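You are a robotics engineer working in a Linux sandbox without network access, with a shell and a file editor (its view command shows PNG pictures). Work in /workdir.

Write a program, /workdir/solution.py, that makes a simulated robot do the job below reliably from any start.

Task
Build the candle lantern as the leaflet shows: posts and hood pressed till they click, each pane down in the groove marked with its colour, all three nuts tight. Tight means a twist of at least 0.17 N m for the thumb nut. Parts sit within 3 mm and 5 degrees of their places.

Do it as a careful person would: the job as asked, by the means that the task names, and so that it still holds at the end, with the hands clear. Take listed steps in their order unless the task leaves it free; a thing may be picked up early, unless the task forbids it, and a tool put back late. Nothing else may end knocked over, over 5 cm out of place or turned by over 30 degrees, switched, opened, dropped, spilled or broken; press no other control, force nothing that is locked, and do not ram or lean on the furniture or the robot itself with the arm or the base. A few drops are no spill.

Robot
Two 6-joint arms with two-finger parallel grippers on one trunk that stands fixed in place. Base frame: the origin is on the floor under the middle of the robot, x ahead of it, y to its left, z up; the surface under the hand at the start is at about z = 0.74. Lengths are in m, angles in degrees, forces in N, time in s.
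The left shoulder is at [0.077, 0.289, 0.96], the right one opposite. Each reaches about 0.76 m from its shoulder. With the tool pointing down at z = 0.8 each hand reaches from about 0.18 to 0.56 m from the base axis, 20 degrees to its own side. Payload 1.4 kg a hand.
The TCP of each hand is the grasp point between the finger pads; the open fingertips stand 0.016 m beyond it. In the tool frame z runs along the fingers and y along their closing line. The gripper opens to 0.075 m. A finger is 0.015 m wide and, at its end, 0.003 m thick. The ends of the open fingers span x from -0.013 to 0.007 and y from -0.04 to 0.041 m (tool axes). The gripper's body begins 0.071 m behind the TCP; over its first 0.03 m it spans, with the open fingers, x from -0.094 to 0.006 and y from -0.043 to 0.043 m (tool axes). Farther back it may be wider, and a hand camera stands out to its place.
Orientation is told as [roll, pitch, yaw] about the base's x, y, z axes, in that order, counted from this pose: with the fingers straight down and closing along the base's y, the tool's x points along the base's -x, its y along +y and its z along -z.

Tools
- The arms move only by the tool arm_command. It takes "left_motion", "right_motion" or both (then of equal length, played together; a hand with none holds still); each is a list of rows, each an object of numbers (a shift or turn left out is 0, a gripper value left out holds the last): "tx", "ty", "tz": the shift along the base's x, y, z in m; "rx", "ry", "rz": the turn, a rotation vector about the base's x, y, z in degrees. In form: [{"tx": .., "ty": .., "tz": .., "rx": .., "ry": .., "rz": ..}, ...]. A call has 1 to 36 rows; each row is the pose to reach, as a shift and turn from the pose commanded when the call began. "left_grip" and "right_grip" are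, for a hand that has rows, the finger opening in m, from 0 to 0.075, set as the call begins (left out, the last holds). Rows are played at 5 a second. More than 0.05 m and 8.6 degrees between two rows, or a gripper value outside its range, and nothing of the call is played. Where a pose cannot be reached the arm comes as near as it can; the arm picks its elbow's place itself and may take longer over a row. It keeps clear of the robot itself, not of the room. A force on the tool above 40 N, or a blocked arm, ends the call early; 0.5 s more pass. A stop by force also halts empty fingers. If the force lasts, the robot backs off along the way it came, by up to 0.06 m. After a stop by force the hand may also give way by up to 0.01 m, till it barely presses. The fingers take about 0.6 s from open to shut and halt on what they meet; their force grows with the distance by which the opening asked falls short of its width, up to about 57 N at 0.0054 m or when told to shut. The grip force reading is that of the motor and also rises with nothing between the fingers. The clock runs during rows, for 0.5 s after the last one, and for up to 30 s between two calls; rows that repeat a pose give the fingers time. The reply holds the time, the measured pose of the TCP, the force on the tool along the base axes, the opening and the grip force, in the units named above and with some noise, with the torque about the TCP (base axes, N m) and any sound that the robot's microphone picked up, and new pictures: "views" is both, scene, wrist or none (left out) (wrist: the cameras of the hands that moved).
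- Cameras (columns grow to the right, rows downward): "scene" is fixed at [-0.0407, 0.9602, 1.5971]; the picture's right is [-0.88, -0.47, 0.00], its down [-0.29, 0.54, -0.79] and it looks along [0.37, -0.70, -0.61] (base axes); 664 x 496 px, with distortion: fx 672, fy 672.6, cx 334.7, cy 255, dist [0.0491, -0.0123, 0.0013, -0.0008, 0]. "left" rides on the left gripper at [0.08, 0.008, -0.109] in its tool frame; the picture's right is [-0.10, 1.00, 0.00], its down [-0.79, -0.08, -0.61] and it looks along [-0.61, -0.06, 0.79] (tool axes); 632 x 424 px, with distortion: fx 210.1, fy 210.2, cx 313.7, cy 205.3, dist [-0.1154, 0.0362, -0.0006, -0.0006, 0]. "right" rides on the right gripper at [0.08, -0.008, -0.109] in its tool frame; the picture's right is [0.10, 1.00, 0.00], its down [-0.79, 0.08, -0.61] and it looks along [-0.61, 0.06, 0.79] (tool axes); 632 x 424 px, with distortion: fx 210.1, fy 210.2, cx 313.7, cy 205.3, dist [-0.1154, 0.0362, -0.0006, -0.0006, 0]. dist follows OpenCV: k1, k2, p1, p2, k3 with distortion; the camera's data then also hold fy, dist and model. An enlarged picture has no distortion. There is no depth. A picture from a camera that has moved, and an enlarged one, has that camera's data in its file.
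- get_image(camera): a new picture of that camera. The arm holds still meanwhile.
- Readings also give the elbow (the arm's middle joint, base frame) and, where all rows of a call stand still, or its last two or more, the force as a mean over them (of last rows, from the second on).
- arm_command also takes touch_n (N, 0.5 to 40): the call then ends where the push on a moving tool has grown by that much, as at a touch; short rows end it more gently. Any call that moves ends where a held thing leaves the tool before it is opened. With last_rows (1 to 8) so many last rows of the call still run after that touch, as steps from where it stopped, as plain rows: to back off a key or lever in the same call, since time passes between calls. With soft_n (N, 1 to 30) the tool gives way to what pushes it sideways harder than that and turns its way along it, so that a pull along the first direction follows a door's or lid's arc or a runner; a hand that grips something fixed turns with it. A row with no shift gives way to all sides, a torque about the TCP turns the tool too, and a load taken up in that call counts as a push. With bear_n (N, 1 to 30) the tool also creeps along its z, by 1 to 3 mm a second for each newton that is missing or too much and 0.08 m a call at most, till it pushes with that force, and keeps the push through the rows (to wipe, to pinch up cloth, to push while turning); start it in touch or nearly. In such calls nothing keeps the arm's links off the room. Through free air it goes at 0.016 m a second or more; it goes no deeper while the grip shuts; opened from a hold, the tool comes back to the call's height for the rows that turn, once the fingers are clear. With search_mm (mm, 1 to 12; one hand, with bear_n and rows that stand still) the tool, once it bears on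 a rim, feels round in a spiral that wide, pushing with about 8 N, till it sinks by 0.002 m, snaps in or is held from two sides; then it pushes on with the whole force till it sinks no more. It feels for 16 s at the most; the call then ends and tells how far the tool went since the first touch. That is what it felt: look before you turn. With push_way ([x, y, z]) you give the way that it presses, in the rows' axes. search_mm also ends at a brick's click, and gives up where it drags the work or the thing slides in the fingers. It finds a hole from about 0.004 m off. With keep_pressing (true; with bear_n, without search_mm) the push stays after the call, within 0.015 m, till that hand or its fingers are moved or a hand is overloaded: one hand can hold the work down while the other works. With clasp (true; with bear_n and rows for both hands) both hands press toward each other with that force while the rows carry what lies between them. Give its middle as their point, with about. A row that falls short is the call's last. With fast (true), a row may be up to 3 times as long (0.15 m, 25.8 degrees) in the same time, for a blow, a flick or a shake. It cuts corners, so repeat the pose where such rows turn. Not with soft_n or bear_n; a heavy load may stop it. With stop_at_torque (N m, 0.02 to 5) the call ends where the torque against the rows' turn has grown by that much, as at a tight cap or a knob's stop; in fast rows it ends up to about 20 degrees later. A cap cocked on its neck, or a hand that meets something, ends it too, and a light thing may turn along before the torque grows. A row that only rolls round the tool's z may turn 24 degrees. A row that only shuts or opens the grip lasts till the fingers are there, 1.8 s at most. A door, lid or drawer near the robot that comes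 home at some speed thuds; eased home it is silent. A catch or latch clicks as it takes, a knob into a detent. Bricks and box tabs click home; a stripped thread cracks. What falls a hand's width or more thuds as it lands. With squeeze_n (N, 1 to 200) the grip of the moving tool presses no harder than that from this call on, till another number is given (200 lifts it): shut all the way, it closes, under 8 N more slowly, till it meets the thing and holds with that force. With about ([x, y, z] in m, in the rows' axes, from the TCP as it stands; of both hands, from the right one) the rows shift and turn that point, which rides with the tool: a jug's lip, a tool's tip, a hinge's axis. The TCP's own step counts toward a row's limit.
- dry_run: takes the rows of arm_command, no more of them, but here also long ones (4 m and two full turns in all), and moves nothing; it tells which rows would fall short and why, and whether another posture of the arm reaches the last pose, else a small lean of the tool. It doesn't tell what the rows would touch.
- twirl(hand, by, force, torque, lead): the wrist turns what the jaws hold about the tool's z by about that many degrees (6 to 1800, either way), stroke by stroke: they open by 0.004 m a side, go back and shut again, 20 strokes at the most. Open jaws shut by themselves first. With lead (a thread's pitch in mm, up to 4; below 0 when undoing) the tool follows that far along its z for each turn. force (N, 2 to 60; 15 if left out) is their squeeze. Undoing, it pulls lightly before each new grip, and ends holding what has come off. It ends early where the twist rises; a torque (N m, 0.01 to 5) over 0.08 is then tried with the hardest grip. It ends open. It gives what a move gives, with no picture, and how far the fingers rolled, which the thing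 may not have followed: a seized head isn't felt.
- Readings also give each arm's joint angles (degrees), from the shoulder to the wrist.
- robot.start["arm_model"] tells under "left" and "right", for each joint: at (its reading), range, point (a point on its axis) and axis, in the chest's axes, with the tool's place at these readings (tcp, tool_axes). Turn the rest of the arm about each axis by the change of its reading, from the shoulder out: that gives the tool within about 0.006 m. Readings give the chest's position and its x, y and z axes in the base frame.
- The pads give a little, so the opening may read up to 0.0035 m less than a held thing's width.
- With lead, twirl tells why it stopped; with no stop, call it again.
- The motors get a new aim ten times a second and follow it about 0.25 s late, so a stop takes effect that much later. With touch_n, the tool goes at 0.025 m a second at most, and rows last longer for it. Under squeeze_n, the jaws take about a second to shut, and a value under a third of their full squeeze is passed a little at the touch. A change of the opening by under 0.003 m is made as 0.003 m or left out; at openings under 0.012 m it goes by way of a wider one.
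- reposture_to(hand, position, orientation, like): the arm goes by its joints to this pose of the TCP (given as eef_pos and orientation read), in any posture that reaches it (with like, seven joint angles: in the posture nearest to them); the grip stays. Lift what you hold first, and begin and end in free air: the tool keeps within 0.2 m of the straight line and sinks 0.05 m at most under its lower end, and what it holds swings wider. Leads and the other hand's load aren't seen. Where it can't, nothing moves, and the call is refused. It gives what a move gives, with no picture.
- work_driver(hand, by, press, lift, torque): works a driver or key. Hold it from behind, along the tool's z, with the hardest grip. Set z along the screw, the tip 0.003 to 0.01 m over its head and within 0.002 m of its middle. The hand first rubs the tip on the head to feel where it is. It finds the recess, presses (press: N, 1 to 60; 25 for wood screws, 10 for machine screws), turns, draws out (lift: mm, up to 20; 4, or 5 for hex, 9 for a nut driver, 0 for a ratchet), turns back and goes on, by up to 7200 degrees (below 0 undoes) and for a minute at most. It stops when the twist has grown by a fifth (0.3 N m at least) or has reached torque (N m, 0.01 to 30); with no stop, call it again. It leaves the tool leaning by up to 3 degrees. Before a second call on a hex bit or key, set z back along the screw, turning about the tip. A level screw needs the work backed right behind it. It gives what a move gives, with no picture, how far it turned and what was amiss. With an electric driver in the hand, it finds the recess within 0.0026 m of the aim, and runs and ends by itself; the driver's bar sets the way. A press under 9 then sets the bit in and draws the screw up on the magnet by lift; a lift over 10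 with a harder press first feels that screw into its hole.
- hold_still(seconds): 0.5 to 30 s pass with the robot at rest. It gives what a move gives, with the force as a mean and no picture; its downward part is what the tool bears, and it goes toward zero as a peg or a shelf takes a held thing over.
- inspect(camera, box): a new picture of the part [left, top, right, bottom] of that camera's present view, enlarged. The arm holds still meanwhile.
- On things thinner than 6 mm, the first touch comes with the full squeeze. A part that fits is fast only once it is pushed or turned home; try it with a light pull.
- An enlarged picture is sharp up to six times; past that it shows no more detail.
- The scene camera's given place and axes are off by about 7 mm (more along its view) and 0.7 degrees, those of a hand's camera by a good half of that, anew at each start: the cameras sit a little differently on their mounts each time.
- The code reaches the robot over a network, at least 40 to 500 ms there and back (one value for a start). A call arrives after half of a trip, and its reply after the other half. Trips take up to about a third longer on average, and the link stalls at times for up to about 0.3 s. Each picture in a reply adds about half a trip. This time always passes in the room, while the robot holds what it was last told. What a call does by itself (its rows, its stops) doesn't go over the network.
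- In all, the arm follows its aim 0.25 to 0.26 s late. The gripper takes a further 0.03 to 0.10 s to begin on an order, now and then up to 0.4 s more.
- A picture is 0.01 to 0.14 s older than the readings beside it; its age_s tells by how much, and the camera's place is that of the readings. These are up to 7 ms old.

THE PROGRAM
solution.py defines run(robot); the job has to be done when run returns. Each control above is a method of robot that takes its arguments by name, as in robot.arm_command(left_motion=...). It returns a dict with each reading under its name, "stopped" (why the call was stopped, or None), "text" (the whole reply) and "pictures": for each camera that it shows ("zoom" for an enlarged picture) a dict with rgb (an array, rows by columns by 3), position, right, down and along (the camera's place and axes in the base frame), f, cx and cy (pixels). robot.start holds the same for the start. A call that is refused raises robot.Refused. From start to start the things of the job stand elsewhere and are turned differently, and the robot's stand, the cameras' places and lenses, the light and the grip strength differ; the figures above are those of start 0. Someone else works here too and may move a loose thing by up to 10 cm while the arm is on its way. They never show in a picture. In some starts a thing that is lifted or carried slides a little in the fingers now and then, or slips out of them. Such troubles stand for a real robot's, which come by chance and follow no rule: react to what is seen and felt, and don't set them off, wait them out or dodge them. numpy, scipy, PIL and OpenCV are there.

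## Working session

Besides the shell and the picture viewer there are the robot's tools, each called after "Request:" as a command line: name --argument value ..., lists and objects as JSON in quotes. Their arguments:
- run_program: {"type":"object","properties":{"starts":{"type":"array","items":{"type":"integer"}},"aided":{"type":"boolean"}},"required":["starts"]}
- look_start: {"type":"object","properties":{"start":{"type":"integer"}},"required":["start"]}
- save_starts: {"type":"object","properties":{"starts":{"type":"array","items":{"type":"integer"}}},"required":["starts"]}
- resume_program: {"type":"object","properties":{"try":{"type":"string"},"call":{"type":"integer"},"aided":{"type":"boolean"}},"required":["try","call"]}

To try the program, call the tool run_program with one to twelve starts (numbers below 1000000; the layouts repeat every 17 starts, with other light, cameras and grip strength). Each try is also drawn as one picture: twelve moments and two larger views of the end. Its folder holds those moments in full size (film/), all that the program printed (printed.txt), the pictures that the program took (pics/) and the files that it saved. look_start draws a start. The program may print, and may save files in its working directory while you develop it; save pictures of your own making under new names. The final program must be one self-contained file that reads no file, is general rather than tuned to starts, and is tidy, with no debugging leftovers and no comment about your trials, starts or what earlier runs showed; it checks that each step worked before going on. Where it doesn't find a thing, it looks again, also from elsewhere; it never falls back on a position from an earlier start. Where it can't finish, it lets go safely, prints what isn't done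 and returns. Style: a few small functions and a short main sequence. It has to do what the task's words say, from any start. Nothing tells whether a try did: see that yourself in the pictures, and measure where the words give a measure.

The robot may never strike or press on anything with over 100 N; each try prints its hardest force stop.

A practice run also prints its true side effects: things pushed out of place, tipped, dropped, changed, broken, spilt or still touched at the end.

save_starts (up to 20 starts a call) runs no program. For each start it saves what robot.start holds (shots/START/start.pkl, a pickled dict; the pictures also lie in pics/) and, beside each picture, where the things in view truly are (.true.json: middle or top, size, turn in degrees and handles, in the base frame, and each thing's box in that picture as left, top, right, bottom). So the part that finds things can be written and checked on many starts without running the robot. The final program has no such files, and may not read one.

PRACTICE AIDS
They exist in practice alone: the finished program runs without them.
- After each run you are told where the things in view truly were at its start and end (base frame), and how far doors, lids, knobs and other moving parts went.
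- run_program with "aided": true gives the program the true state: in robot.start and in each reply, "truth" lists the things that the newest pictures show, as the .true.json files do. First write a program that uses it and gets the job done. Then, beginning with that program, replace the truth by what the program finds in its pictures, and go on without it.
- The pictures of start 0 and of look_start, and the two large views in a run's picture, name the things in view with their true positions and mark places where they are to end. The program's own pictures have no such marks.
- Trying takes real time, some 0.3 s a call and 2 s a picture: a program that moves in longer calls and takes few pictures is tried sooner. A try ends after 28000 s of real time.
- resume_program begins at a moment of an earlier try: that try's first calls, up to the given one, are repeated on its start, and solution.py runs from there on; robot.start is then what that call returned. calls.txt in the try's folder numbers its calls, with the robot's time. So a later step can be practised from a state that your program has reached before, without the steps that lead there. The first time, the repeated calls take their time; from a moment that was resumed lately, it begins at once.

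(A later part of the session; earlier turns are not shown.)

Request:
run_program --starts '[9,12,0,3]'

```text
start 9: the program ran to its end; ended at 356 s after 181 calls; force stops 0; side effects: none; picture: runs/016_start9/film.png
truly, at the start (base frame, m): lantern base middle [0.52, 0.077, 0.815], turned -2.0 degrees; column sleeve middle [0.484, -0.202, 0.804], turned -92.0 degrees; column sleeve middle [0.483, -0.238, 0.804], turned -92.0 degrees; column sleeve middle [0.481, -0.274, 0.804], turned -92.0 degrees; candle cup middle [0.664, -0.384, 0.749], turned -43.0 degrees; lantern candle middle [0.63, 0.435, 0.775], turned -89.0 degrees; slotted frame middle [0.643, 0.292, 0.746], turned -179.0 degrees; orange pane middle [0.446, 0.426, 0.808], turned 8.0 degrees; teal pane middle [0.451, 0.391, 0.808], turned 8.0 degrees; orange pane middle [0.465, 0.284, 0.808], turned 8.0 degrees; teal pane middle [0.456, 0.355, 0.808], turned 8.0 degrees; orange pane middle [0.46, 0.319, 0.808], turned 8.0 degrees; teal pane middle [0.47, 0.248, 0.808], turned 8.0 degrees; copper roof middle [0.669, -0.17, 0.773], turned -168.0 degrees; corner post middle [0.489, -0.094, 0.804], turned -92.0 degrees; thumb nut middle [0.375, -0.051, 0.747], turned 41.0 degrees
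truly, at the end (base frame, m): lantern base middle [0.429, 0.042, 0.815], turned -85.0 degrees; column sleeve middle [0.484, -0.202, 0.804], turned -92.0 degrees; column sleeve middle [0.483, -0.238, 0.804], turned -92.0 degrees; column sleeve middle [0.481, -0.274, 0.804], turned -92.0 degrees; candle cup middle [0.403, -0.103, 0.749], turned 3.0 degrees; lantern candle middle [0.63, 0.435, 0.775], turned -89.0 degrees; slotted frame middle [0.643, 0.292, 0.746], turned -179.0 degrees; orange pane middle [0.446, 0.426, 0.808], turned 8.0 degrees; teal pane middle [0.451, 0.391, 0.808], turned 8.0 degrees; orange pane middle [0.465, 0.284, 0.808], turned 8.0 degrees; teal pane middle [0.456, 0.355, 0.808], turned 8.0 degrees; orange pane middle [0.46, 0.319, 0.808], turned 8.0 degrees; teal pane middle [0.47, 0.248, 0.808], turned 8.0 degrees; copper roof middle [0.669, -0.17, 0.773], turned -168.0 degrees; corner post middle [0.489, -0.094, 0.804], turned -92.0 degrees; thumb nut middle [0.416, -0.383, 0.747], turned -4.0 degrees
75, in command
    raise Trouble(reply['stopped'] or 'the arm falls short')
<run_path>.Trouble: stopped in row 6 (right hand): the held thing left the tool; the commanded pose is now the measured one

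start 12: the program ran to its end; ended at 291 s after 151 calls; force stops 0; side effects: none; picture: runs/016_start12/film.png
truly, at the start (base frame, m): lantern base middle [0.517, 0.029, 0.815], turned -8.0 degrees; column sleeve middle [0.384, -0.226, 0.804], turned -97.0 degrees; column sleeve middle [0.38, -0.262, 0.804], turned -97.0 degrees; column sleeve middle [0.376, -0.298, 0.804], turned -97.0 degrees; candle cup middle [0.519, -0.461, 0.749], turned -34.0 degrees; lantern candle middle [0.593, 0.454, 0.775], turned -120.0 degrees; slotted frame middle [0.621, 0.322, 0.746], turned -4.0 degrees; orange pane middle [0.421, 0.391, 0.808], turned -17.0 degrees; teal pane middle [0.41, 0.357, 0.808], turned -17.0 degrees; orange pane middle [0.379, 0.254, 0.808], turned -17.0 degrees; teal pane middle [0.4, 0.323, 0.808], turned -17.0 degrees; orange pane middle [0.389, 0.288, 0.808], turned -17.0 degrees; teal pane middle [0.368, 0.219, 0.808], turned -17.0 degrees; copper roof middle [0.547, -0.2, 0.773], turned -72.0 degrees; corner post middle [0.397, -0.119, 0.804], turned -97.0 degrees; thumb nut middle [0.597, 0.195, 0.747], turned -7.0 degrees
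truly, at the end (base frame, m): lantern base middle [0.401, 0.035, 0.815], turned -88.0 degrees; column sleeve middle [0.384, -0.226, 0.804], turned -97.0 degrees; column sleeve middle [0.38, -0.262, 0.804], turned -97.0 degrees; column sleeve middle [0.376, -0.298, 0.804], turned -97.0 degrees; candle cup middle [0.519, -0.461, 0.749], turned -34.0 degrees; lantern candle middle [0.593, 0.454, 0.775], turned -120.0 degrees; slotted frame middle [0.621, 0.322, 0.746], turned -4.0 degrees; orange pane middle [0.421, 0.391, 0.808], turned -17.0 degrees; teal pane middle [0.41, 0.357, 0.808], turned -17.0 degrees; orange pane middle [0.379, 0.254, 0.808], turned -17.0 degrees; teal pane middle [0.4, 0.323, 0.808], turned -17.0 degrees; orange pane middle [0.389, 0.288, 0.808], turned -17.0 degrees; teal pane middle [0.368, 0.219, 0.808], turned -17.0 degrees; copper roof middle [0.547, -0.2, 0.773], turned -72.0 degrees; corner post middle [0.397, -0.119, 0.804], turned -97.0 degrees; thumb nut middle [0.597, 0.195, 0.747], turned -7.0 degrees
^^^^^^^^^^^^^^^^^^
  File "solution.py", line 1284, in read_colours
    raise Trouble(f'the colours on the {thing.kind.name} are unclear')
<run_path>.Trouble: the colours on the pane rack are unclear

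start 0: the program ran to its end; ended at 253 s after 108 calls; force stops 0; side effects: none; picture: runs/016_start0/film.png
truly, at the start (base frame, m): lantern base middle [0.542, 0.029, 0.815], turned 14.0 degrees; column sleeve middle [0.382, -0.219, 0.804], turned -91.0 degrees; column sleeve middle [0.381, -0.255, 0.804], turned -91.0 degrees; column sleeve middle [0.381, -0.291, 0.804], turned -91.0 degrees; candle cup middle [0.463, -0.339, 0.749], turned 4.0 degrees; lantern candle middle [0.405, 0.429, 0.775], turned 96.0 degrees; slotted frame middle [0.577, 0.294, 0.746], turned -96.0 degrees; orange pane middle [0.387, 0.363, 0.808], turned 2.0 degrees; teal pane middle [0.388, 0.327, 0.808], turned 2.0 degrees; orange pane middle [0.393, 0.219, 0.808], turned 2.0 degrees; teal pane middle [0.39, 0.291, 0.808], turned 2.0 degrees; orange pane middle [0.391, 0.255, 0.808], turned 2.0 degrees; teal pane middle [0.394, 0.183, 0.808], turned 2.0 degrees; copper roof middle [0.631, -0.218, 0.773], turned -174.0 degrees; corner post middle [0.383, -0.111, 0.804], turned -91.0 degrees; thumb nut middle [0.373, 0.009, 0.747], turned -65.0 degrees
truly, at the end (base frame, m): lantern base middle [0.542, 0.029, 0.815], turned 14.0 degrees; column sleeve middle [0.382, -0.219, 0.804], turned -91.0 degrees; column sleeve middle [0.381, -0.255, 0.804], turned -91.0 degrees; column sleeve middle [0.381, -0.291, 0.804], turned -91.0 degrees; candle cup middle [0.463, -0.339, 0.749], turned 4.0 degrees; lantern candle middle [0.405, 0.429, 0.775], turned 96.0 degrees; slotted frame middle [0.577, 0.294, 0.746], turned -96.0 degrees; orange pane middle [0.387, 0.363, 0.808], turned 2.0 degrees; teal pane middle [0.388, 0.327, 0.808], turned 2.0 degrees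; orange pane middle [0.393, 0.219, 0.808], turned 2.0 degrees; teal pane middle [0.39, 0.291, 0.808], turned 2.0 degrees; orange pane middle [0.391, 0.255, 0.808], turned 2.0 degrees; teal pane middle [0.394, 0.183, 0.808], turned 2.0 degrees; copper roof middle [0.631, -0.218, 0.773], turned -174.0 degrees; corner post middle [0.383, -0.111, 0.804], turned -91.0 degrees; thumb nut middle [0.373, 0.009, 0.747], turned -65.0 degrees
   find_loose(cell)
    ~~~~~~~~~~^^^^^^
  File "solution.py", line 1324, in find_loose
    raise Trouble('not found: ' + ', '.join(kind.name for kind in missing))
<run_path>.Trouble: not found: hood

start 3: the program ran to its end; ended at 933 s after 481 calls; force stops 0; side effects: lan pane3 is still touched; picture: runs/016_start3/film.png
truly, at the start (base frame, m): lantern base middle [0.575, 0.091, 0.815], turned -177.0 degrees; column sleeve middle [0.469, -0.15, 0.804], turned -98.0 degrees; column sleeve middle [0.464, -0.186, 0.804], turned -98.0 degrees; column sleeve middle [0.459, -0.221, 0.804], turned -98.0 degrees; candle cup middle [0.531, -0.392, 0.749], turned -41.0 degrees; lantern candle middle [0.645, 0.518, 0.775], turned 116.0 degrees; slotted frame middle [0.672, 0.326, 0.746], turned -90.0 degrees; orange pane middle [0.464, 0.428, 0.808], turned 3.0 degrees; teal pane middle [0.466, 0.392, 0.808], turned 3.0 degrees; orange pane middle [0.471, 0.284, 0.808], turned 3.0 degrees; teal pane middle [0.467, 0.356, 0.808], turned 3.0 degrees; orange pane middle [0.469, 0.32, 0.808], turned 3.0 degrees; teal pane middle [0.473, 0.248, 0.808], turned 3.0 degrees; copper roof middle [0.626, -0.154, 0.773], turned -88.0 degrees; corner post middle [0.484, -0.043, 0.804], turned -98.0 degrees; thumb nut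 middle [0.542, 0.296, 0.747], turned 177.0 degrees
truly, at the end (base frame, m): lantern base middle [0.42, 0.096, 0.815], turned 163.0 degrees; column sleeve middle [0.435, 0.024, 0.804], turned -48.0 degrees; column sleeve middle [0.474, 0.146, 0.804], turned -63.0 degrees; column sleeve middle [0.349, 0.118, 0.804], turned -47.0 degrees; candle cup middle [0.42, 0.096, 0.76], turned 51.0 degrees; lantern candle middle [0.42, 0.095, 0.789], turned 83.0 degrees; slotted frame middle [0.419, 0.096, 0.858], turned -137.0 degrees; orange pane middle [0.464, 0.428, 0.808], turned 3.0 degrees; teal pane middle [0.466, 0.392, 0.808], turned 3.0 degrees; orange pane middle [0.375, 0.142, 0.849], turned 44.0 degrees; teal pane middle [0.467, 0.356, 0.808], turned 3.0 degrees; orange pane middle [0.469, 0.32, 0.808], turned 3.0 degrees; teal pane middle [0.473, 0.248, 0.808], turned 3.0 degrees; copper roof middle [0.626, -0.154, 0.773], turned -88.0 degrees; corner post middle [0.49, 0.074, 0.805], turned -78.0 degrees; thumb nut middle [0.542, 0.296, 0.747], turned 177.0 degrees
g.local)]))
    ~~~~~~^^^^^^^^^^^^^^^^^^^^^^^^^^^^^^^^^^^^^^^^^^^^^^^^^^^^^^^^^^^^^^^^^^^^^
  File "solution.py", line 1073, in travel
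    raise Trouble('no free way')
<run_path>.Trouble: no free way
```

```bash
cd /workdir && ls && wc -l src/*.py && cat build.sh && ls runs | tail -8
```

```text
__pycache__
build.sh
dev
exp1.py
exp2.py
exp3.py
exp4.py
exp5.py
pics
runs
shots
solution.py
src
start0
tmp
  110 src/a_geometry.py
  265 src/b_shapes.py
  197 src/c_vision.py
  290 src/d_arm.py
  243 src/e_cell.py
  235 src/f_survey.py
  113 src/g_plan.py
  164 src/h_skills.py
   83 src/w_main.py
   78 src/y_dev.py
   16 src/z_exp.py
   16 src/z_lag.py
    8 src/z_over.py
 1818 total
#!/bin/bash
cd /workdir/src
if [ "$1" = final ]; then cat [a-w]_*.py | grep -v '#DEV' > ../solution.py; else cat [a-w]_*.py y_dev.py > ../dev/lib.py; cat ../dev/lib.py ${1:-z_exp.py} > ../solution.py; fi
python3 -m py_compile ../solution.py
013_start12
013_start5
013_start9
014_start9
016_start0
016_start12
016_start3
016_start9
```

```bash
cd /workdir && cat src/a_geometry.py src/b_shapes.py
```

```text
"""Build the candle lantern.

Every part is known as a wire model that is fitted to the edges in the pictures.  The same fits
calibrate the arms.  One hand carries a part, while its own camera and that of the other hand
line the part up with its place, and see afterwards that it sits there.
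"""
import functools
import itertools
from dataclasses import dataclass

import cv2
import numpy as np
from scipy.spatial import ConvexHull, cKDTree
from scipy.spatial.transform import Rotation

TABLE = 0.74
UP = np.array([0.0, 0.0, 1.0])
DOWN = np.diag([-1.0, 1.0, -1.0])
DEGREE = np.pi / 180


class Trouble(Exception):
    """A step did not work out."""


# ---------------------------------------------------------------- poses (4 x 4 matrices)

def norm(v):
    return np.linalg.norm(v, axis=-1)


def unit(v):
    return v / norm(v)[..., None]


def spin(vector):
    return cv2.Rodrigues(np.asarray(vector, float))[0]


def spin_vector(matrix):
    return cv2.Rodrigues(np.ascontiguousarray(matrix[:3, :3]))[0][:, 0]


def pose(position=(0, 0, 0), axes=np.eye(3)):
    result = np.eye(4)
    result[:3, :3], result[:3, 3] = axes, position
    return result


def turned(degrees):
    return pose(axes=spin(UP * degrees * DEGREE))


def standing(position, degrees=0):
    return pose((*position[:2], TABLE)) @ turned(degrees)


def raised(place, height):
    return pose(UP * height) @ place


def heading(vector):
    return np.arctan2(vector[1], vector[0]) / DEGREE


def inverse(place):
    return pose(-place[:3, 3] @ place[:3, :3], place[:3, :3].T)


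def apply(place, points):
    return points @ place[:3, :3].T + place[:3, 3]


def nudge(place, step):
    """The place after a shift and turn (six numbers) along its own axes."""
    return place @ pose(step[:3], spin(step[3:]))


def gap(start, end):
    """The nudge that leads from one place to another."""
    change = inverse(start) @ end
    return np.r_[change[:3, 3], spin_vector(change)]


def carry(place):
    """The matrix that tells a small nudge of a place in the axes that the place is given in."""
    (x, y, z), axes = place[:3, 3], place[:3, :3]
    result = np.zeros((6, 6))
    result[:3, :3] = result[3:, 3:] = axes
    result[:3, 3:] = np.array([(0, -z, y), (z, 0, -x), (-y, x, 0)]) @ axes
    return result


def line(start, end, step=0.01, degrees=4):
    """Evenly spaced places on the straight way, without the first."""
    change = gap(start, end)
    count = int(max(norm(change[:3]) / step, norm(change[3:]) / DEGREE / degrees)) + 1
    return [nudge(start, change * (k + 1) / count) for k in range(count)]


def doubt(across, height, lean, turn):
    """How far a pose may be off (m and degrees), as the columns of a matrix of nudges."""
    return np.diag([across, across, height, lean * DEGREE, lean * DEGREE, turn * DEGREE])


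def joined(*doubts):
    values, vectors = np.linalg.eigh(sum(d @ d.T for d in doubts))
    return vectors * np.sqrt(np.maximum(values, 1e-14))


# ---------------------------------------------------------------- wire models

class Solid:
    """A convex body, by its corners and its faces (normal and offset)."""

    def __init__(self, corners, faces):
        self.corners, self.faces = corners, faces
        self.middle = corners.mean(0)
        self.radius = norm(corners - self.middle).max()

    def at(self, place):
        return Solid(apply(place, self.corners), self.faces @ inverse(place))


class Shape:
    """Edges (point, direction, side seen from), cones, solids, points on the skin, and the edges' contrast."""

    def __init__(self, edges=np.zeros((0, 3, 3)), cones=(), solids=(), skin=np.zeros((0, 3)), contrast=0.08):
        self.edges, self.cones, self.solids, self.skin = edges, list(cones), list(solids), skin
        self.contrast = contrast

    def __add__(self, other):
        return Shape(np.r_[self.edges, other.edges], self.cones + other.cones,
                     self.solids + other.solids, np.r_[self.skin, other.skin], self.contrast)

    def at(self, place):
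        edges = self.edges @ place[:3, :3].T
        edges[:, 0] += place[:3, 3]
        return Shape(edges, [(apply(place, ends), radii) for ends, radii in self.cones],
                     [s.at(place) for s in self.solids], apply(place, self.skin), self.contrast)

    def around(self, radius, angles):
        return sum((self.at(turned(a) @ pose((radius, 0, 0))) for a in angles), Shape())

    def outline(self, eye):
        """Points and directions of the edges that face the eye, and of the cones' contours."""
        edges = self.edges[((eye - self.edges[:, 0]) * self.edges[:, 2]).sum(1) >= 0]
        points, ways = [edges[:, 0]], [edges[:, 1]]
        for (a, b), (r0, r1) in self.cones:
            axis = unit(b - a)
            height = (eye - a) @ axis
            out = eye - a - axis * height
            cosine = (r0 + (r1 - r0) * height / norm(b - a)) / norm(out)
            aside = np.cross(axis, unit(out)) * np.sqrt(max(0, 1 - cosine ** 2))
            for side in (1, -1) if abs(cosine) < 1 else ():
                way = cosine * unit(out) + side * aside
                points.append(spaced(a + r0 * way, b + r1 * way, 0.003))
                ways.append(np.tile(unit(points[-1][1] - points[-1][0]), (len(points[-1]), 1)))
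        return np.concatenate(points), np.concatenate(ways)


def hidden(points, eye, solids):
    """Which of the points lie behind one of the solids."""
    result = np.zeros(len(points), bool)
    rays = unit(points - eye)
    for body in solids:
        middle = body.middle - eye
        near = np.flatnonzero(middle @ middle - (rays @ middle) ** 2 < body.radius ** 2)
        if len(near):
            a = points[near] @ body.faces[:, :3].T + body.faces[:, 3] + 0.00025
            b = body.faces[:, :3] @ eye + body.faces[:, 3] + 0.00025
            t = a / np.where(a == b, 1e-12, a - b)
            result[near] |= np.where(b < a, t, 0).max(1, initial=0) < np.where(b >= a, t, 1).min(1, initial=1)
    return result


def spaced(a, b, step):
    count = max(2, round(norm(b - a) / step))
    return a + (b - a) * ((np.arange(count) + 0.5) / count)[:, None]


def polygon(count, radius, z):
    angles = np.arange(count) * 2 * np.pi / count
    return np.c_[radius * np.cos(angles), radius * np.sin(angles), np.full(count, z)]


def oblong(x, y, z):
    return np.array([(x, y, z), (-x, y, z), (-x, -y, z), (x, -y, z)], float)


def strokes(starts, ends, step=0.003):
    return Shape(np.array([(point, unit(b - a), (0, 0, 0))
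                           for a, b in zip(starts, ends) for point in spaced(a, b, step)]))


def loop(corners, step=0.003):
    return strokes(corners, np.roll(corners, -1, 0), step)


def ring(radius, z, inside=False, step=0.002):
    """A circle; one inside a hole shows from the far side only."""
    points = polygon(max(16, round(2 * np.pi * radius / step)), radius, z)
    out = points * (1, 1, 0) / radius
    return Shape(np.stack([points, np.cross(UP, out), (UP - out) * inside], 1))


def solid(*corners):
    corners = np.concatenate(corners).astype(float)
    hull = ConvexHull(corners)
    skin = []
    for a, b, c in corners[hull.simplices]:
        n = int(max(norm(b - a), norm(c - a), norm(c - b)) / 0.004) + 1
        i, j = np.triu_indices(n + 1)
        skin.append(a + np.outer(i, b - c) / n + np.outer(j, c - a) / n)
    skin = np.concatenate(skin)
    keep = np.unique(np.round(skin / (0.006, 0.006, 0.003)), axis=0, return_index=True)[1]
    return Shape(solids=[Solid(corners, np.unique(hull.equations.round(7), axis=0))], skin=skin[keep])


def block(low, high):
    return solid(list(itertools.product(*zip(low, high))))


def cage(lower, upper, step=0.003):
    return loop(lower, step) + loop(upper, step) + strokes(lower, upper, step)


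def prism(lower, upper, step=0.003):
    return cage(lower, upper, step) + solid(lower, upper)


def cone(r0, z0, r1, z1):
    contour = Shape(cones=[(np.outer((z0, z1), UP), (r0, r1))])
    return contour + solid(polygon(16, r0, z0), polygon(16, r1, z1))


def tube(radius, z0, z1):
    return cone(radius, z0, radius, z1)


def drum(radius, z0, z1):
    return tube(radius, z0, z1) + ring(radius, z0) + ring(radius, z1)


# ---------------------------------------------------------------- the parts of the kit

CORNERS, SIDES = range(0, 360, 60), range(30, 360, 60)
RODS, POST_HOLES = CORNERS[::2], CORNERS[1::2]
CORNER_RADIUS, GROOVE_RADIUS, MARK_RADIUS = 0.074, 0.0641, 0.0738
ROD_TOP, PITCH = 0.149, 0.036


def slots(z):
    mouth = loop(oblong(0.0041, 0.0286, z), 0.004) + loop(oblong(0.0021, 0.0266, z - 0.002), 0.004)
    return mouth.around(GROOVE_RADIUS, SIDES)


def base_shape():
    plate = cage(polygon(6, 0.0918, 0), polygon(6, 0.0918, 0.016))
    plate += Shape(solids=solid(polygon(6, 0.0918, 0), polygon(6, 0.0918, 0.014)).solids,
                   skin=solid(polygon(6, 0.0918, 0), polygon(6, 0.0918, 0.016)).skin)
    recess = ring(0.0275, 0.016) + ring(0.0264, 0.0141, True)
    mark = loop(oblong(0.004, 0.015, 0.0161), 0.002)
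    hole = ring(0.00615, 0.016) + ring(0.0048, 0.0144, True)
    rod = tube(0.00287, 0.016, 0.148) + ring(0.0024, 0.1487)
    return (plate + recess + slots(0.016) + mark.around(MARK_RADIUS, SIDES)
            + hole.around(CORNER_RADIUS, POST_HOLES) + rod.around(CORNER_RADIUS, RODS))


def frame_shape():
    def bar(height):
        return solid(*[polygon(6, r, z)[:2] for r in (0.0623, 0.092) for z in (0, height)])

    rims = cage(polygon(6, 0.092, 0), polygon(6, 0.092, 0.012))
    rims += loop(polygon(6, 0.0623, 0)) + loop(polygon(6, 0.0623, 0.012))
    bars = Shape(solids=bar(0.0098).solids, skin=bar(0.012).skin).around(0, CORNERS)
    hole = ring(0.0054, 0.012) + ring(0.0038, 0.0104, True)
    return rims + bars + slots(0.012) + hole.around(CORNER_RADIUS, CORNERS)


def roof_shape():
    plate = prism(polygon(6, 0.092, 0.0128), polygon(6, 0.092, 0.0145))
    hip = prism(polygon(6, 0.048, 0.0145), polygon(6, 0.0189, 0.036))
    chimney = tube(0.0159, 0.036, 0.056) + ring(0.0159, 0.056) + tube(0.0123, 0.056, 0.0647)
    return plate + hip + chimney + ring(0.0109, 0.066) + ring(0.0036, 0.0145).around(CORNER_RADIUS, RODS)


def cup_shape():
    wall = Shape(cones=tube(0.0253, 0, 0.018).cones, solids=tube(0.0253, 0, 0.015).solids,
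                 skin=tube(0.0253, 0, 0.018).skin)
    return wall + ring(0.0253, 0) + ring(0.0253, 0.018) + ring(0.0231, 0.018) + ring(0.021, 0.0151, True)


def candle_shape():
    body = tube(0.0198, 0.001, 0.0587) + ring(0.0198, 0.001) + ring(0.0188, 0.06)
    return Shape(contrast=0.035) + body + tube(0.001, 0.06, 0.07)


def post_shape():
    return tube(0.0044, 0.001, 0.009) + drum(0.00644, 0.009, 0.105) + tube(0.0029, 0.105, 0.1135) + ring(0.0018, 0.115)


def nut_shape():
    return tube(0.0123, 0.0045, 0.013) + ring(0.0123, 0.0045) + ring(0.0119, 0.014) + ring(0.0038, 0.014)


def hood_shape():
    eye = Shape(skin=tube(0.012, 0.028, 0.053).skin)
    return tube(0.0172, 0, 0.017) + ring(0.0172, 0) + ring(0.0222, 0.0172) + cone(0.0222, 0.0172, 0.004, 0.028) + eye


@dataclass(frozen=True)
class Grip:
    """Where to take a part: the point between the pads, the width there, and how low the fingertips go."""
    point: tuple
    width: float
    floor: float
    yaws: tuple = (0,)


@dataclass(frozen=True, eq=False)
class Kind:
    """A sort of part.  It looks the same after a turn by its period; a round one has none.

    On the way to its seat it must be lined up at each of the mouths (heights above the seat).
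    """
    name: str
    shape: Shape
    hue: float
    period: int
    grip: Grip = None
    mouths: tuple = ()
    weight: float = 0.5
    clicks: bool = False

    def turns(self):
        return [turned(a) for a in range(0, 360, self.period or 15)]


def corner(angle, radius, z):
    return turned(angle) @ pose((radius, 0, z))


BRASS, COPPER, BEECH, WALNUT, GLASS, WAX = 0.66, 0.27, 0.58, -1, -2, -3
BASE = Kind('base', base_shape(), WALNUT, 120,
            Grip((CORNER_RADIUS, 0, 0.12), 0.006, 0.107, (90, 70, 110, 270, 250, 290)), weight=4.5)
CUP = Kind('cup', cup_shape(), BRASS, 0, Grip((0, 0, 0.014), 0.0506, 0.0095), (0.005,), 0.8)
CANDLE = Kind('candle', candle_shape(), WAX, 0, Grip((0, 0, 0.05), 0.04, 0.04), (0.015,), 0.7)
SLEEVE = Kind('sleeve', drum(0.00644, 0, 0.096) + ring(0.0055, 0.096), BRASS, 0,
              Grip((0, 0, 0.085), 0.013, 0.074), (0.133,))
POST = Kind('post', post_shape(), BRASS, 0, Grip((0, 0, 0.094), 0.013, 0.083), (0.009,), 0.9, True)
FRAME = Kind('frame', frame_shape(), WALNUT, 60, Grip((0, 0.0668, 0.008), 0.0257, 0.003, (0, 180)), (0.037, 0.01), 0.9)
PANE = Kind('pane', prism(oblong(0.0015, 0.026, 0), oblong(0.0015, 0.026, 0.125)), GLASS, 180,
            Grip((0, 0, 0.122), 0.003, 0.117, (90,)), (0.117, 0.009), 0.4)
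ROOF = Kind('roof', roof_shape(), COPPER, 120, Grip((0, 0, 0.049), 0.032, 0.04, range(0, 120, 15)), (0.0122,), 2)
NUT = Kind('nut', nut_shape(), BRASS, 0, Grip((0, 0, 0.009), 0.025, 0.0035), (0.0105,))
HOOD = Kind('hood', hood_shape(), COPPER, 0, Grip((0, 0, 0.0172), 0.0445, 0.008), (0.012,), 0.5, True)
POST_RACK = Kind('post rack', prism(oblong(0.0245, 0.112, 0), oblong(0.0245, 0.112, 0.0155), 0.005), BEECH, 360)
PANE_RACK = Kind('pane rack', prism(oblong(0.111, 0.0367, 0), oblong(0.111, 0.0367, 0.025), 0.005), BEECH, 180)
SEATS = {
    CUP: [pose((0, 0, 0.011))],
    CANDLE: [pose((0, 0, 0.014))],
    SLEEVE: [corner(a, CORNER_RADIUS, 0.016) for a in RODS],
    POST: [corner(a, CORNER_RADIUS, 0.007) for a in POST_HOLES],
    FRAME: [pose((0, 0, 0.112))],
    PANE: [corner(a, GROOVE_RADIUS, 0.007) for a in SIDES],
    ROOF: [pose((0, 0, 0.124))],
    NUT: [corner(a, CORNER_RADIUS, 0.1385) for a in RODS],
    HOOD: [pose((0, 0, 0.178))]}
RACKED = {
    POST_RACK: [(POST, pose((0, (k + 0.5) * PITCH, 0.007))) for k in range(3)]
               + [(SLEEVE, pose((0, -(k + 0.5) * PITCH, 0.016))) for k in range(3)],
    PANE_RACK: [(PANE, pose(((k - 2.5) * PITCH, 0, 0.006))) for k in range(6)]}
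```

```bash
cd /workdir && cat src/c_vision.py
```

```text
# ---------------------------------------------------------------- fitting wire models to pictures

class View:
    """An enlarged picture, the place of its camera, and the robot's own solids in it."""

    def __init__(self, picture, camera):
        self.focal, self.centre = picture['f'], np.array([picture['cx'], picture['cy']])
        self.light = cv2.GaussianBlur((picture['rgb'].astype('f4') / 255) ** 2, (0, 0), 0.8)
        self.size = np.array(self.light.shape[1::-1])
        self.camera, self.posture = camera, camera.posture(picture)
        self.place, self.blur, self.hiders, self.maps = camera.placed(self.posture)[0], np.zeros((6, 6)), [], {}

    def project(self, points):
        seen = apply(inverse(self.place), points)
        return seen[..., :2] / np.maximum(seen[..., 2:], 0.01) * self.focal + self.centre

    def shows(self, pixels):
        return ((pixels > 3) & (pixels < self.size - 4)).all(-1)

    def gather(self, maps, layers, points):
        """The values of maps (of any scale) at points; 0 outside the picture."""
        pixels = self.project(points)
        index = ((pixels + 0.5) * maps.shape[2] / self.size[0]).astype(int)
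        index = np.clip(index, 0, np.array(maps.shape[:0:-1]) - 1)
        return np.where(self.shows(pixels), maps[layers, index[..., 1], index[..., 0]], 0).astype('f4')

    def edge_maps(self, blur, contrast):
        """Blurred maps of the edges' strength, for eight directions."""
        if (blur, contrast) not in self.maps:
            scale = 1 if blur < 4 else 0.5
            image = cv2.resize(255 * np.sqrt(self.light), None, fx=scale, fy=scale, interpolation=cv2.INTER_AREA)
            gx, gy = (cv2.Sobel(image, -1, *order, scale=1 / 8) for order in ((1, 0), (0, 1)))
            xx, yy, xy = (np.einsum('ijk,ijk->ij', a, b) for a, b in ((gx, gx), (gy, gy), (gx, gy)))
            power, angle = (xx + yy) / (image.mean(2) + 30) ** 2, np.arctan2(2 * xy, xx - yy)
            strength = power / (power + contrast ** 2)
            layers = (strength * np.exp(6 * np.cos(angle - np.float32(k * np.pi / 4)) - 6) for k in range(8))
            layers = (cv2.GaussianBlur(cv2.GaussianBlur(m, (0, 0), 1) ** 2, (0, 0), blur * scale) for m in layers)
            self.maps[blur, contrast] = np.sqrt(np.array(list(layers)) * blur * scale).astype('f2')
        return self.maps[blur, contrast]

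    def tint(self, hue):
        """A map of how well each pixel's colour goes with a material."""
        colour = np.sqrt(self.light)
        colour *= 0.5 / np.median(colour[::4, ::4], (0, 1))
        red, green, blue = colour.transpose(2, 0, 1)
        strength = (colour.max(2) - colour.min(2)) / (colour.max(2) + 0.05)
        if hue == WAX:
            return np.clip(2 - 5 * strength, 0, 1) * np.clip(10 * green - 2.8, 0, 1)
        if hue == WALNUT:
            return np.clip(4.5 - 10 * red, 0, 1) * np.clip(12 * (red - blue) / (red + 0.05), 0, 1)
        if hue == GLASS:
            return np.clip(5 * strength - 0.7, 0, 1)
        shade = (green - blue) / np.maximum(red - blue, 0.01)
        return np.clip(5 * strength - 0.7, 0, 1) * np.exp(-((shade - hue) / 0.3) ** 2)

    def crossings(self, pixels, normals, reach, contrast):
        """Offsets and strengths of the picture's edges along short lines through pixels."""
        steps = np.arange(-reach - 2, reach + 2.1, 0.5)
        spots = pixels[:, None] + steps[:, None] * normals[:, None]
        along = normals[:, None, ::-1] * (1, -1)
        profile = sum(cv2.remap(self.light, (spots + k * along).astype('f4'), None, cv2.INTER_LINEAR,
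                                borderMode=cv2.BORDER_REPLICATE) for k in (-1.5, 0, 1.5)) / 3
        slope, level = norm(profile[:, 2:] - profile[:, :-2]), profile[:, 2:-2].mean(2) + 1e-4
        a, b, c = slope[:, :-2], slope[:, 1:-1], slope[:, 2:]
        power, peak = (b / (2 * level + 0.235 * np.sqrt(level))) ** 2, (b > a) & (b >= c)
        offsets = steps[2:-2] + 0.25 * (a - c) / np.minimum(a - 2 * b + c, -1e-6)
        return offsets * peak, power / (power + contrast ** 2) * peak


class Outline:
    """The edge points of a shape that one view shows."""

    def __init__(self, view, shape, place, hiders=()):
        eye = view.place[:3, 3]
        self.view, self.contrast = view, shape.contrast
        self.points, self.ways = shape.outline(apply(inverse(place), eye))
        spots = apply(place, self.points)
        keep = view.shows(view.project(spots)) & ((spots - eye) @ view.place[:3, 2] > 0.02)
        keep &= abs((unit(spots - eye) * (self.ways @ place[:3, :3].T)).sum(1)) < 0.98
        keep[keep] &= ~hidden(self.points[keep], apply(inverse(place), eye), shape.solids)
        keep[keep] &= ~hidden(spots[keep], eye, [*hiders, *view.hiders])
        self.points, self.ways = self.points[keep], self.ways[keep]

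    def drawn(self, place):
        """Pixels, the edges' normals there, and how the pixels move as the place is nudged."""
        view, local = self.view, inverse(self.view.place) @ place
        seen = apply(local, self.points)
        slopes = (local[:2, :3] - seen[:, :2, None] / seen[:, 2:, None] * local[2, :3]) * view.focal / seen[:, 2:, None]
        normals = unit(np.einsum('nij,nj->ni', slopes, self.ways))[:, ::-1] * (1, -1)
        slopes = np.concatenate([slopes, np.cross(self.points[:, None], slopes)], 2)
        return view.project(apply(place, self.points)), normals, slopes

    def sample(self, place, count):
        """Some of the points, with the layer of the edge maps that each belongs to."""
        some = np.random.default_rng(0).permutation(len(self.points))[:count]
        normals = self.drawn(place)[1][some]
        return self.points[some], np.round(np.arctan2(normals[:, 1], normals[:, 0]) * 8 / np.pi).astype(int) % 8

    def measure(self, place, width):
        """For each point: the slope of its offset, the offset of the nearest edge, and a weight."""
        pixels, normals, slopes = self.drawn(place)
        offsets, strengths = self.view.crossings(pixels, normals, int(2.5 * width) + 1, self.contrast)
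        weights = strengths ** 2 * np.exp(-0.5 * (offsets / width) ** 2)
        best = np.arange(len(pixels)), weights.argmax(1)
        return np.einsum('ni,nij->nj', normals, slopes), offsets[best], weights[best]


@dataclass
class Fit:
    """A fitted place, how firmly the pictures hold it, and the share of the edges that they show."""
    place: np.ndarray
    firmness: np.ndarray
    quality: float


def outlines(views, shape, place, hiders):
    found = [Outline(view, shape, place, hiders) for view in views]
    return [outline for outline in found if len(outline.points) >= 12]


def search(traces, place, spread):
    """Try random places within the spread, from coarse to fine, and return the best."""
    random = np.random.default_rng(0)
    samples = [trace.sample(place, 200 // len(traces)) for trace in traces]
    motion = np.concatenate([trace.drawn(place)[2] for trace in traces]) @ spread
    _, reach, ways = np.linalg.svd(motion.reshape(-1, 6) / np.sqrt(len(motion)), full_matrices=False)
    best, scatter = np.zeros((1, 6)), 1.2 * np.eye(6)
    for blur in [b for b in (12, 12, 6, 6, 3, 3, 1.5, 1.5) if b <= max(norm(reach) / 2, 3)]:
        tries = np.r_[best, random.choice(best, 1000) + random.normal(size=(1000, 6)) @ scatter]
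        steps = tries @ spread.T
        turns = Rotation.from_rotvec(steps[:, 3:]).as_matrix().transpose(0, 2, 1)
        score = sum(trace.view.gather(trace.view.edge_maps(blur, trace.contrast), layers,
                                      apply(place, points @ turns + steps[:, None, :3])).sum(1)
                    for trace, (points, layers) in zip(traces, samples))
        best = tries[np.argsort(0.004 * (tries ** 2).sum(1) - score / (score.max() + 1e-9))[:30]]
        scatter = np.minimum(0.7 * blur / (reach + 1e-9), 0.5)[:, None] * ways
    return nudge(place, spread @ best[0])


def fit(views, shape, guess, spread, hiders=()):
    """The place near the guess where the shape's edges lie on those of the pictures.

    The unknowns are a nudge within the spread, and for each view one within its own blur.
    """
    traces = outlines(views, shape, guess, hiders)
    place = search(traces, guess, spread) if traces else guess
    step = np.r_[np.linalg.solve(spread, gap(guess, place)), np.zeros(6 * len(views))]
    local = carry(inverse(guess))
    mixes = {view: np.hstack([spread] + [local @ other.blur * (other is view) for other in views]) for view in views}
    for widths in ((3, 2, 1.5), (1.5, 1, 1, 1)):
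        traces = outlines(views, shape, place, hiders)
        if not traces:
            return Fit(guess, np.zeros((6, 6)), 0)
        for width in widths:
            measures = [trace.measure(nudge(guess, mixes[trace.view] @ step), width) for trace in traces]
            slopes, offsets, weights = map(np.concatenate, zip(*measures))
            mixed = np.concatenate([m[0] @ mixes[trace.view] for m, trace in zip(measures, traces)])
            trust = weights / (1.5 * width) ** 2
            step += np.linalg.solve(mixed.T * trust @ mixed + np.eye(len(step)), mixed.T * trust @ offsets - step)
            place = nudge(guess, spread @ step[:6])
    return Fit(place, slopes.T * trust @ slopes, weights.mean())


def likeness(view, shape, hue, starts, spots):
    """How well colours and edges go with a shape, for each of the starts moved to each of the spots."""
    tint, skin = view.tint(hue)[None], shape.skin[::len(shape.skin) // 30 + 1]
    scores = np.array([view.gather(tint, 0, spots[:, None] + apply(start, skin)).mean(1) for start in starts])
    scores[scores < 0.3] = 0
    patches = np.round(spots[:, :2] / 0.1) @ (1, 100)
    for start, score in zip(starts, scores):
        for patch in np.unique(patches[score > 0]):
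            near = (patches == patch) & (score > 0)
            place = pose(spots[near].mean(0)) @ start
            points, layers = Outline(view, shape, place).sample(place, 100)
            edges = view.gather(view.edge_maps(3, shape.contrast), layers, spots[near, None] + apply(start, points))
            score[near] *= edges.sum(1) / (len(points) + 10)
    return scores


def scan(views, shape, hue, starts, spots, hiders):
    """The likeliest places of a shape, as one of the starts moved to one of the spots."""
    scores, counts = np.zeros((len(starts), len(spots))), np.full(len(spots), 0.5)
    for view in views:
        shown = view.shows(view.project(spots))
        shown[shown] = ~hidden(spots[shown] + 0.015 * UP, view.place[:3, 3], hiders + view.hiders)
        if shown.any():
            scores[:, shown] += likeness(view, shape, hue, starts, spots[shown])
            counts += shown
    scores, places = scores / counts, []
    least = 0.3 * scores.max(initial=0.03)
    while len(places) < 5 and scores.max(initial=0) > least:
        k, spot = np.unravel_index(scores.argmax(), scores.shape)
        places.append(pose(spots[spot]) @ starts[k])
        scores[:, norm(spots - spots[spot]) < max(0.02, 0.4 * np.ptp(shape.skin, axis=0)[:2].min())] = 0
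    return places
```

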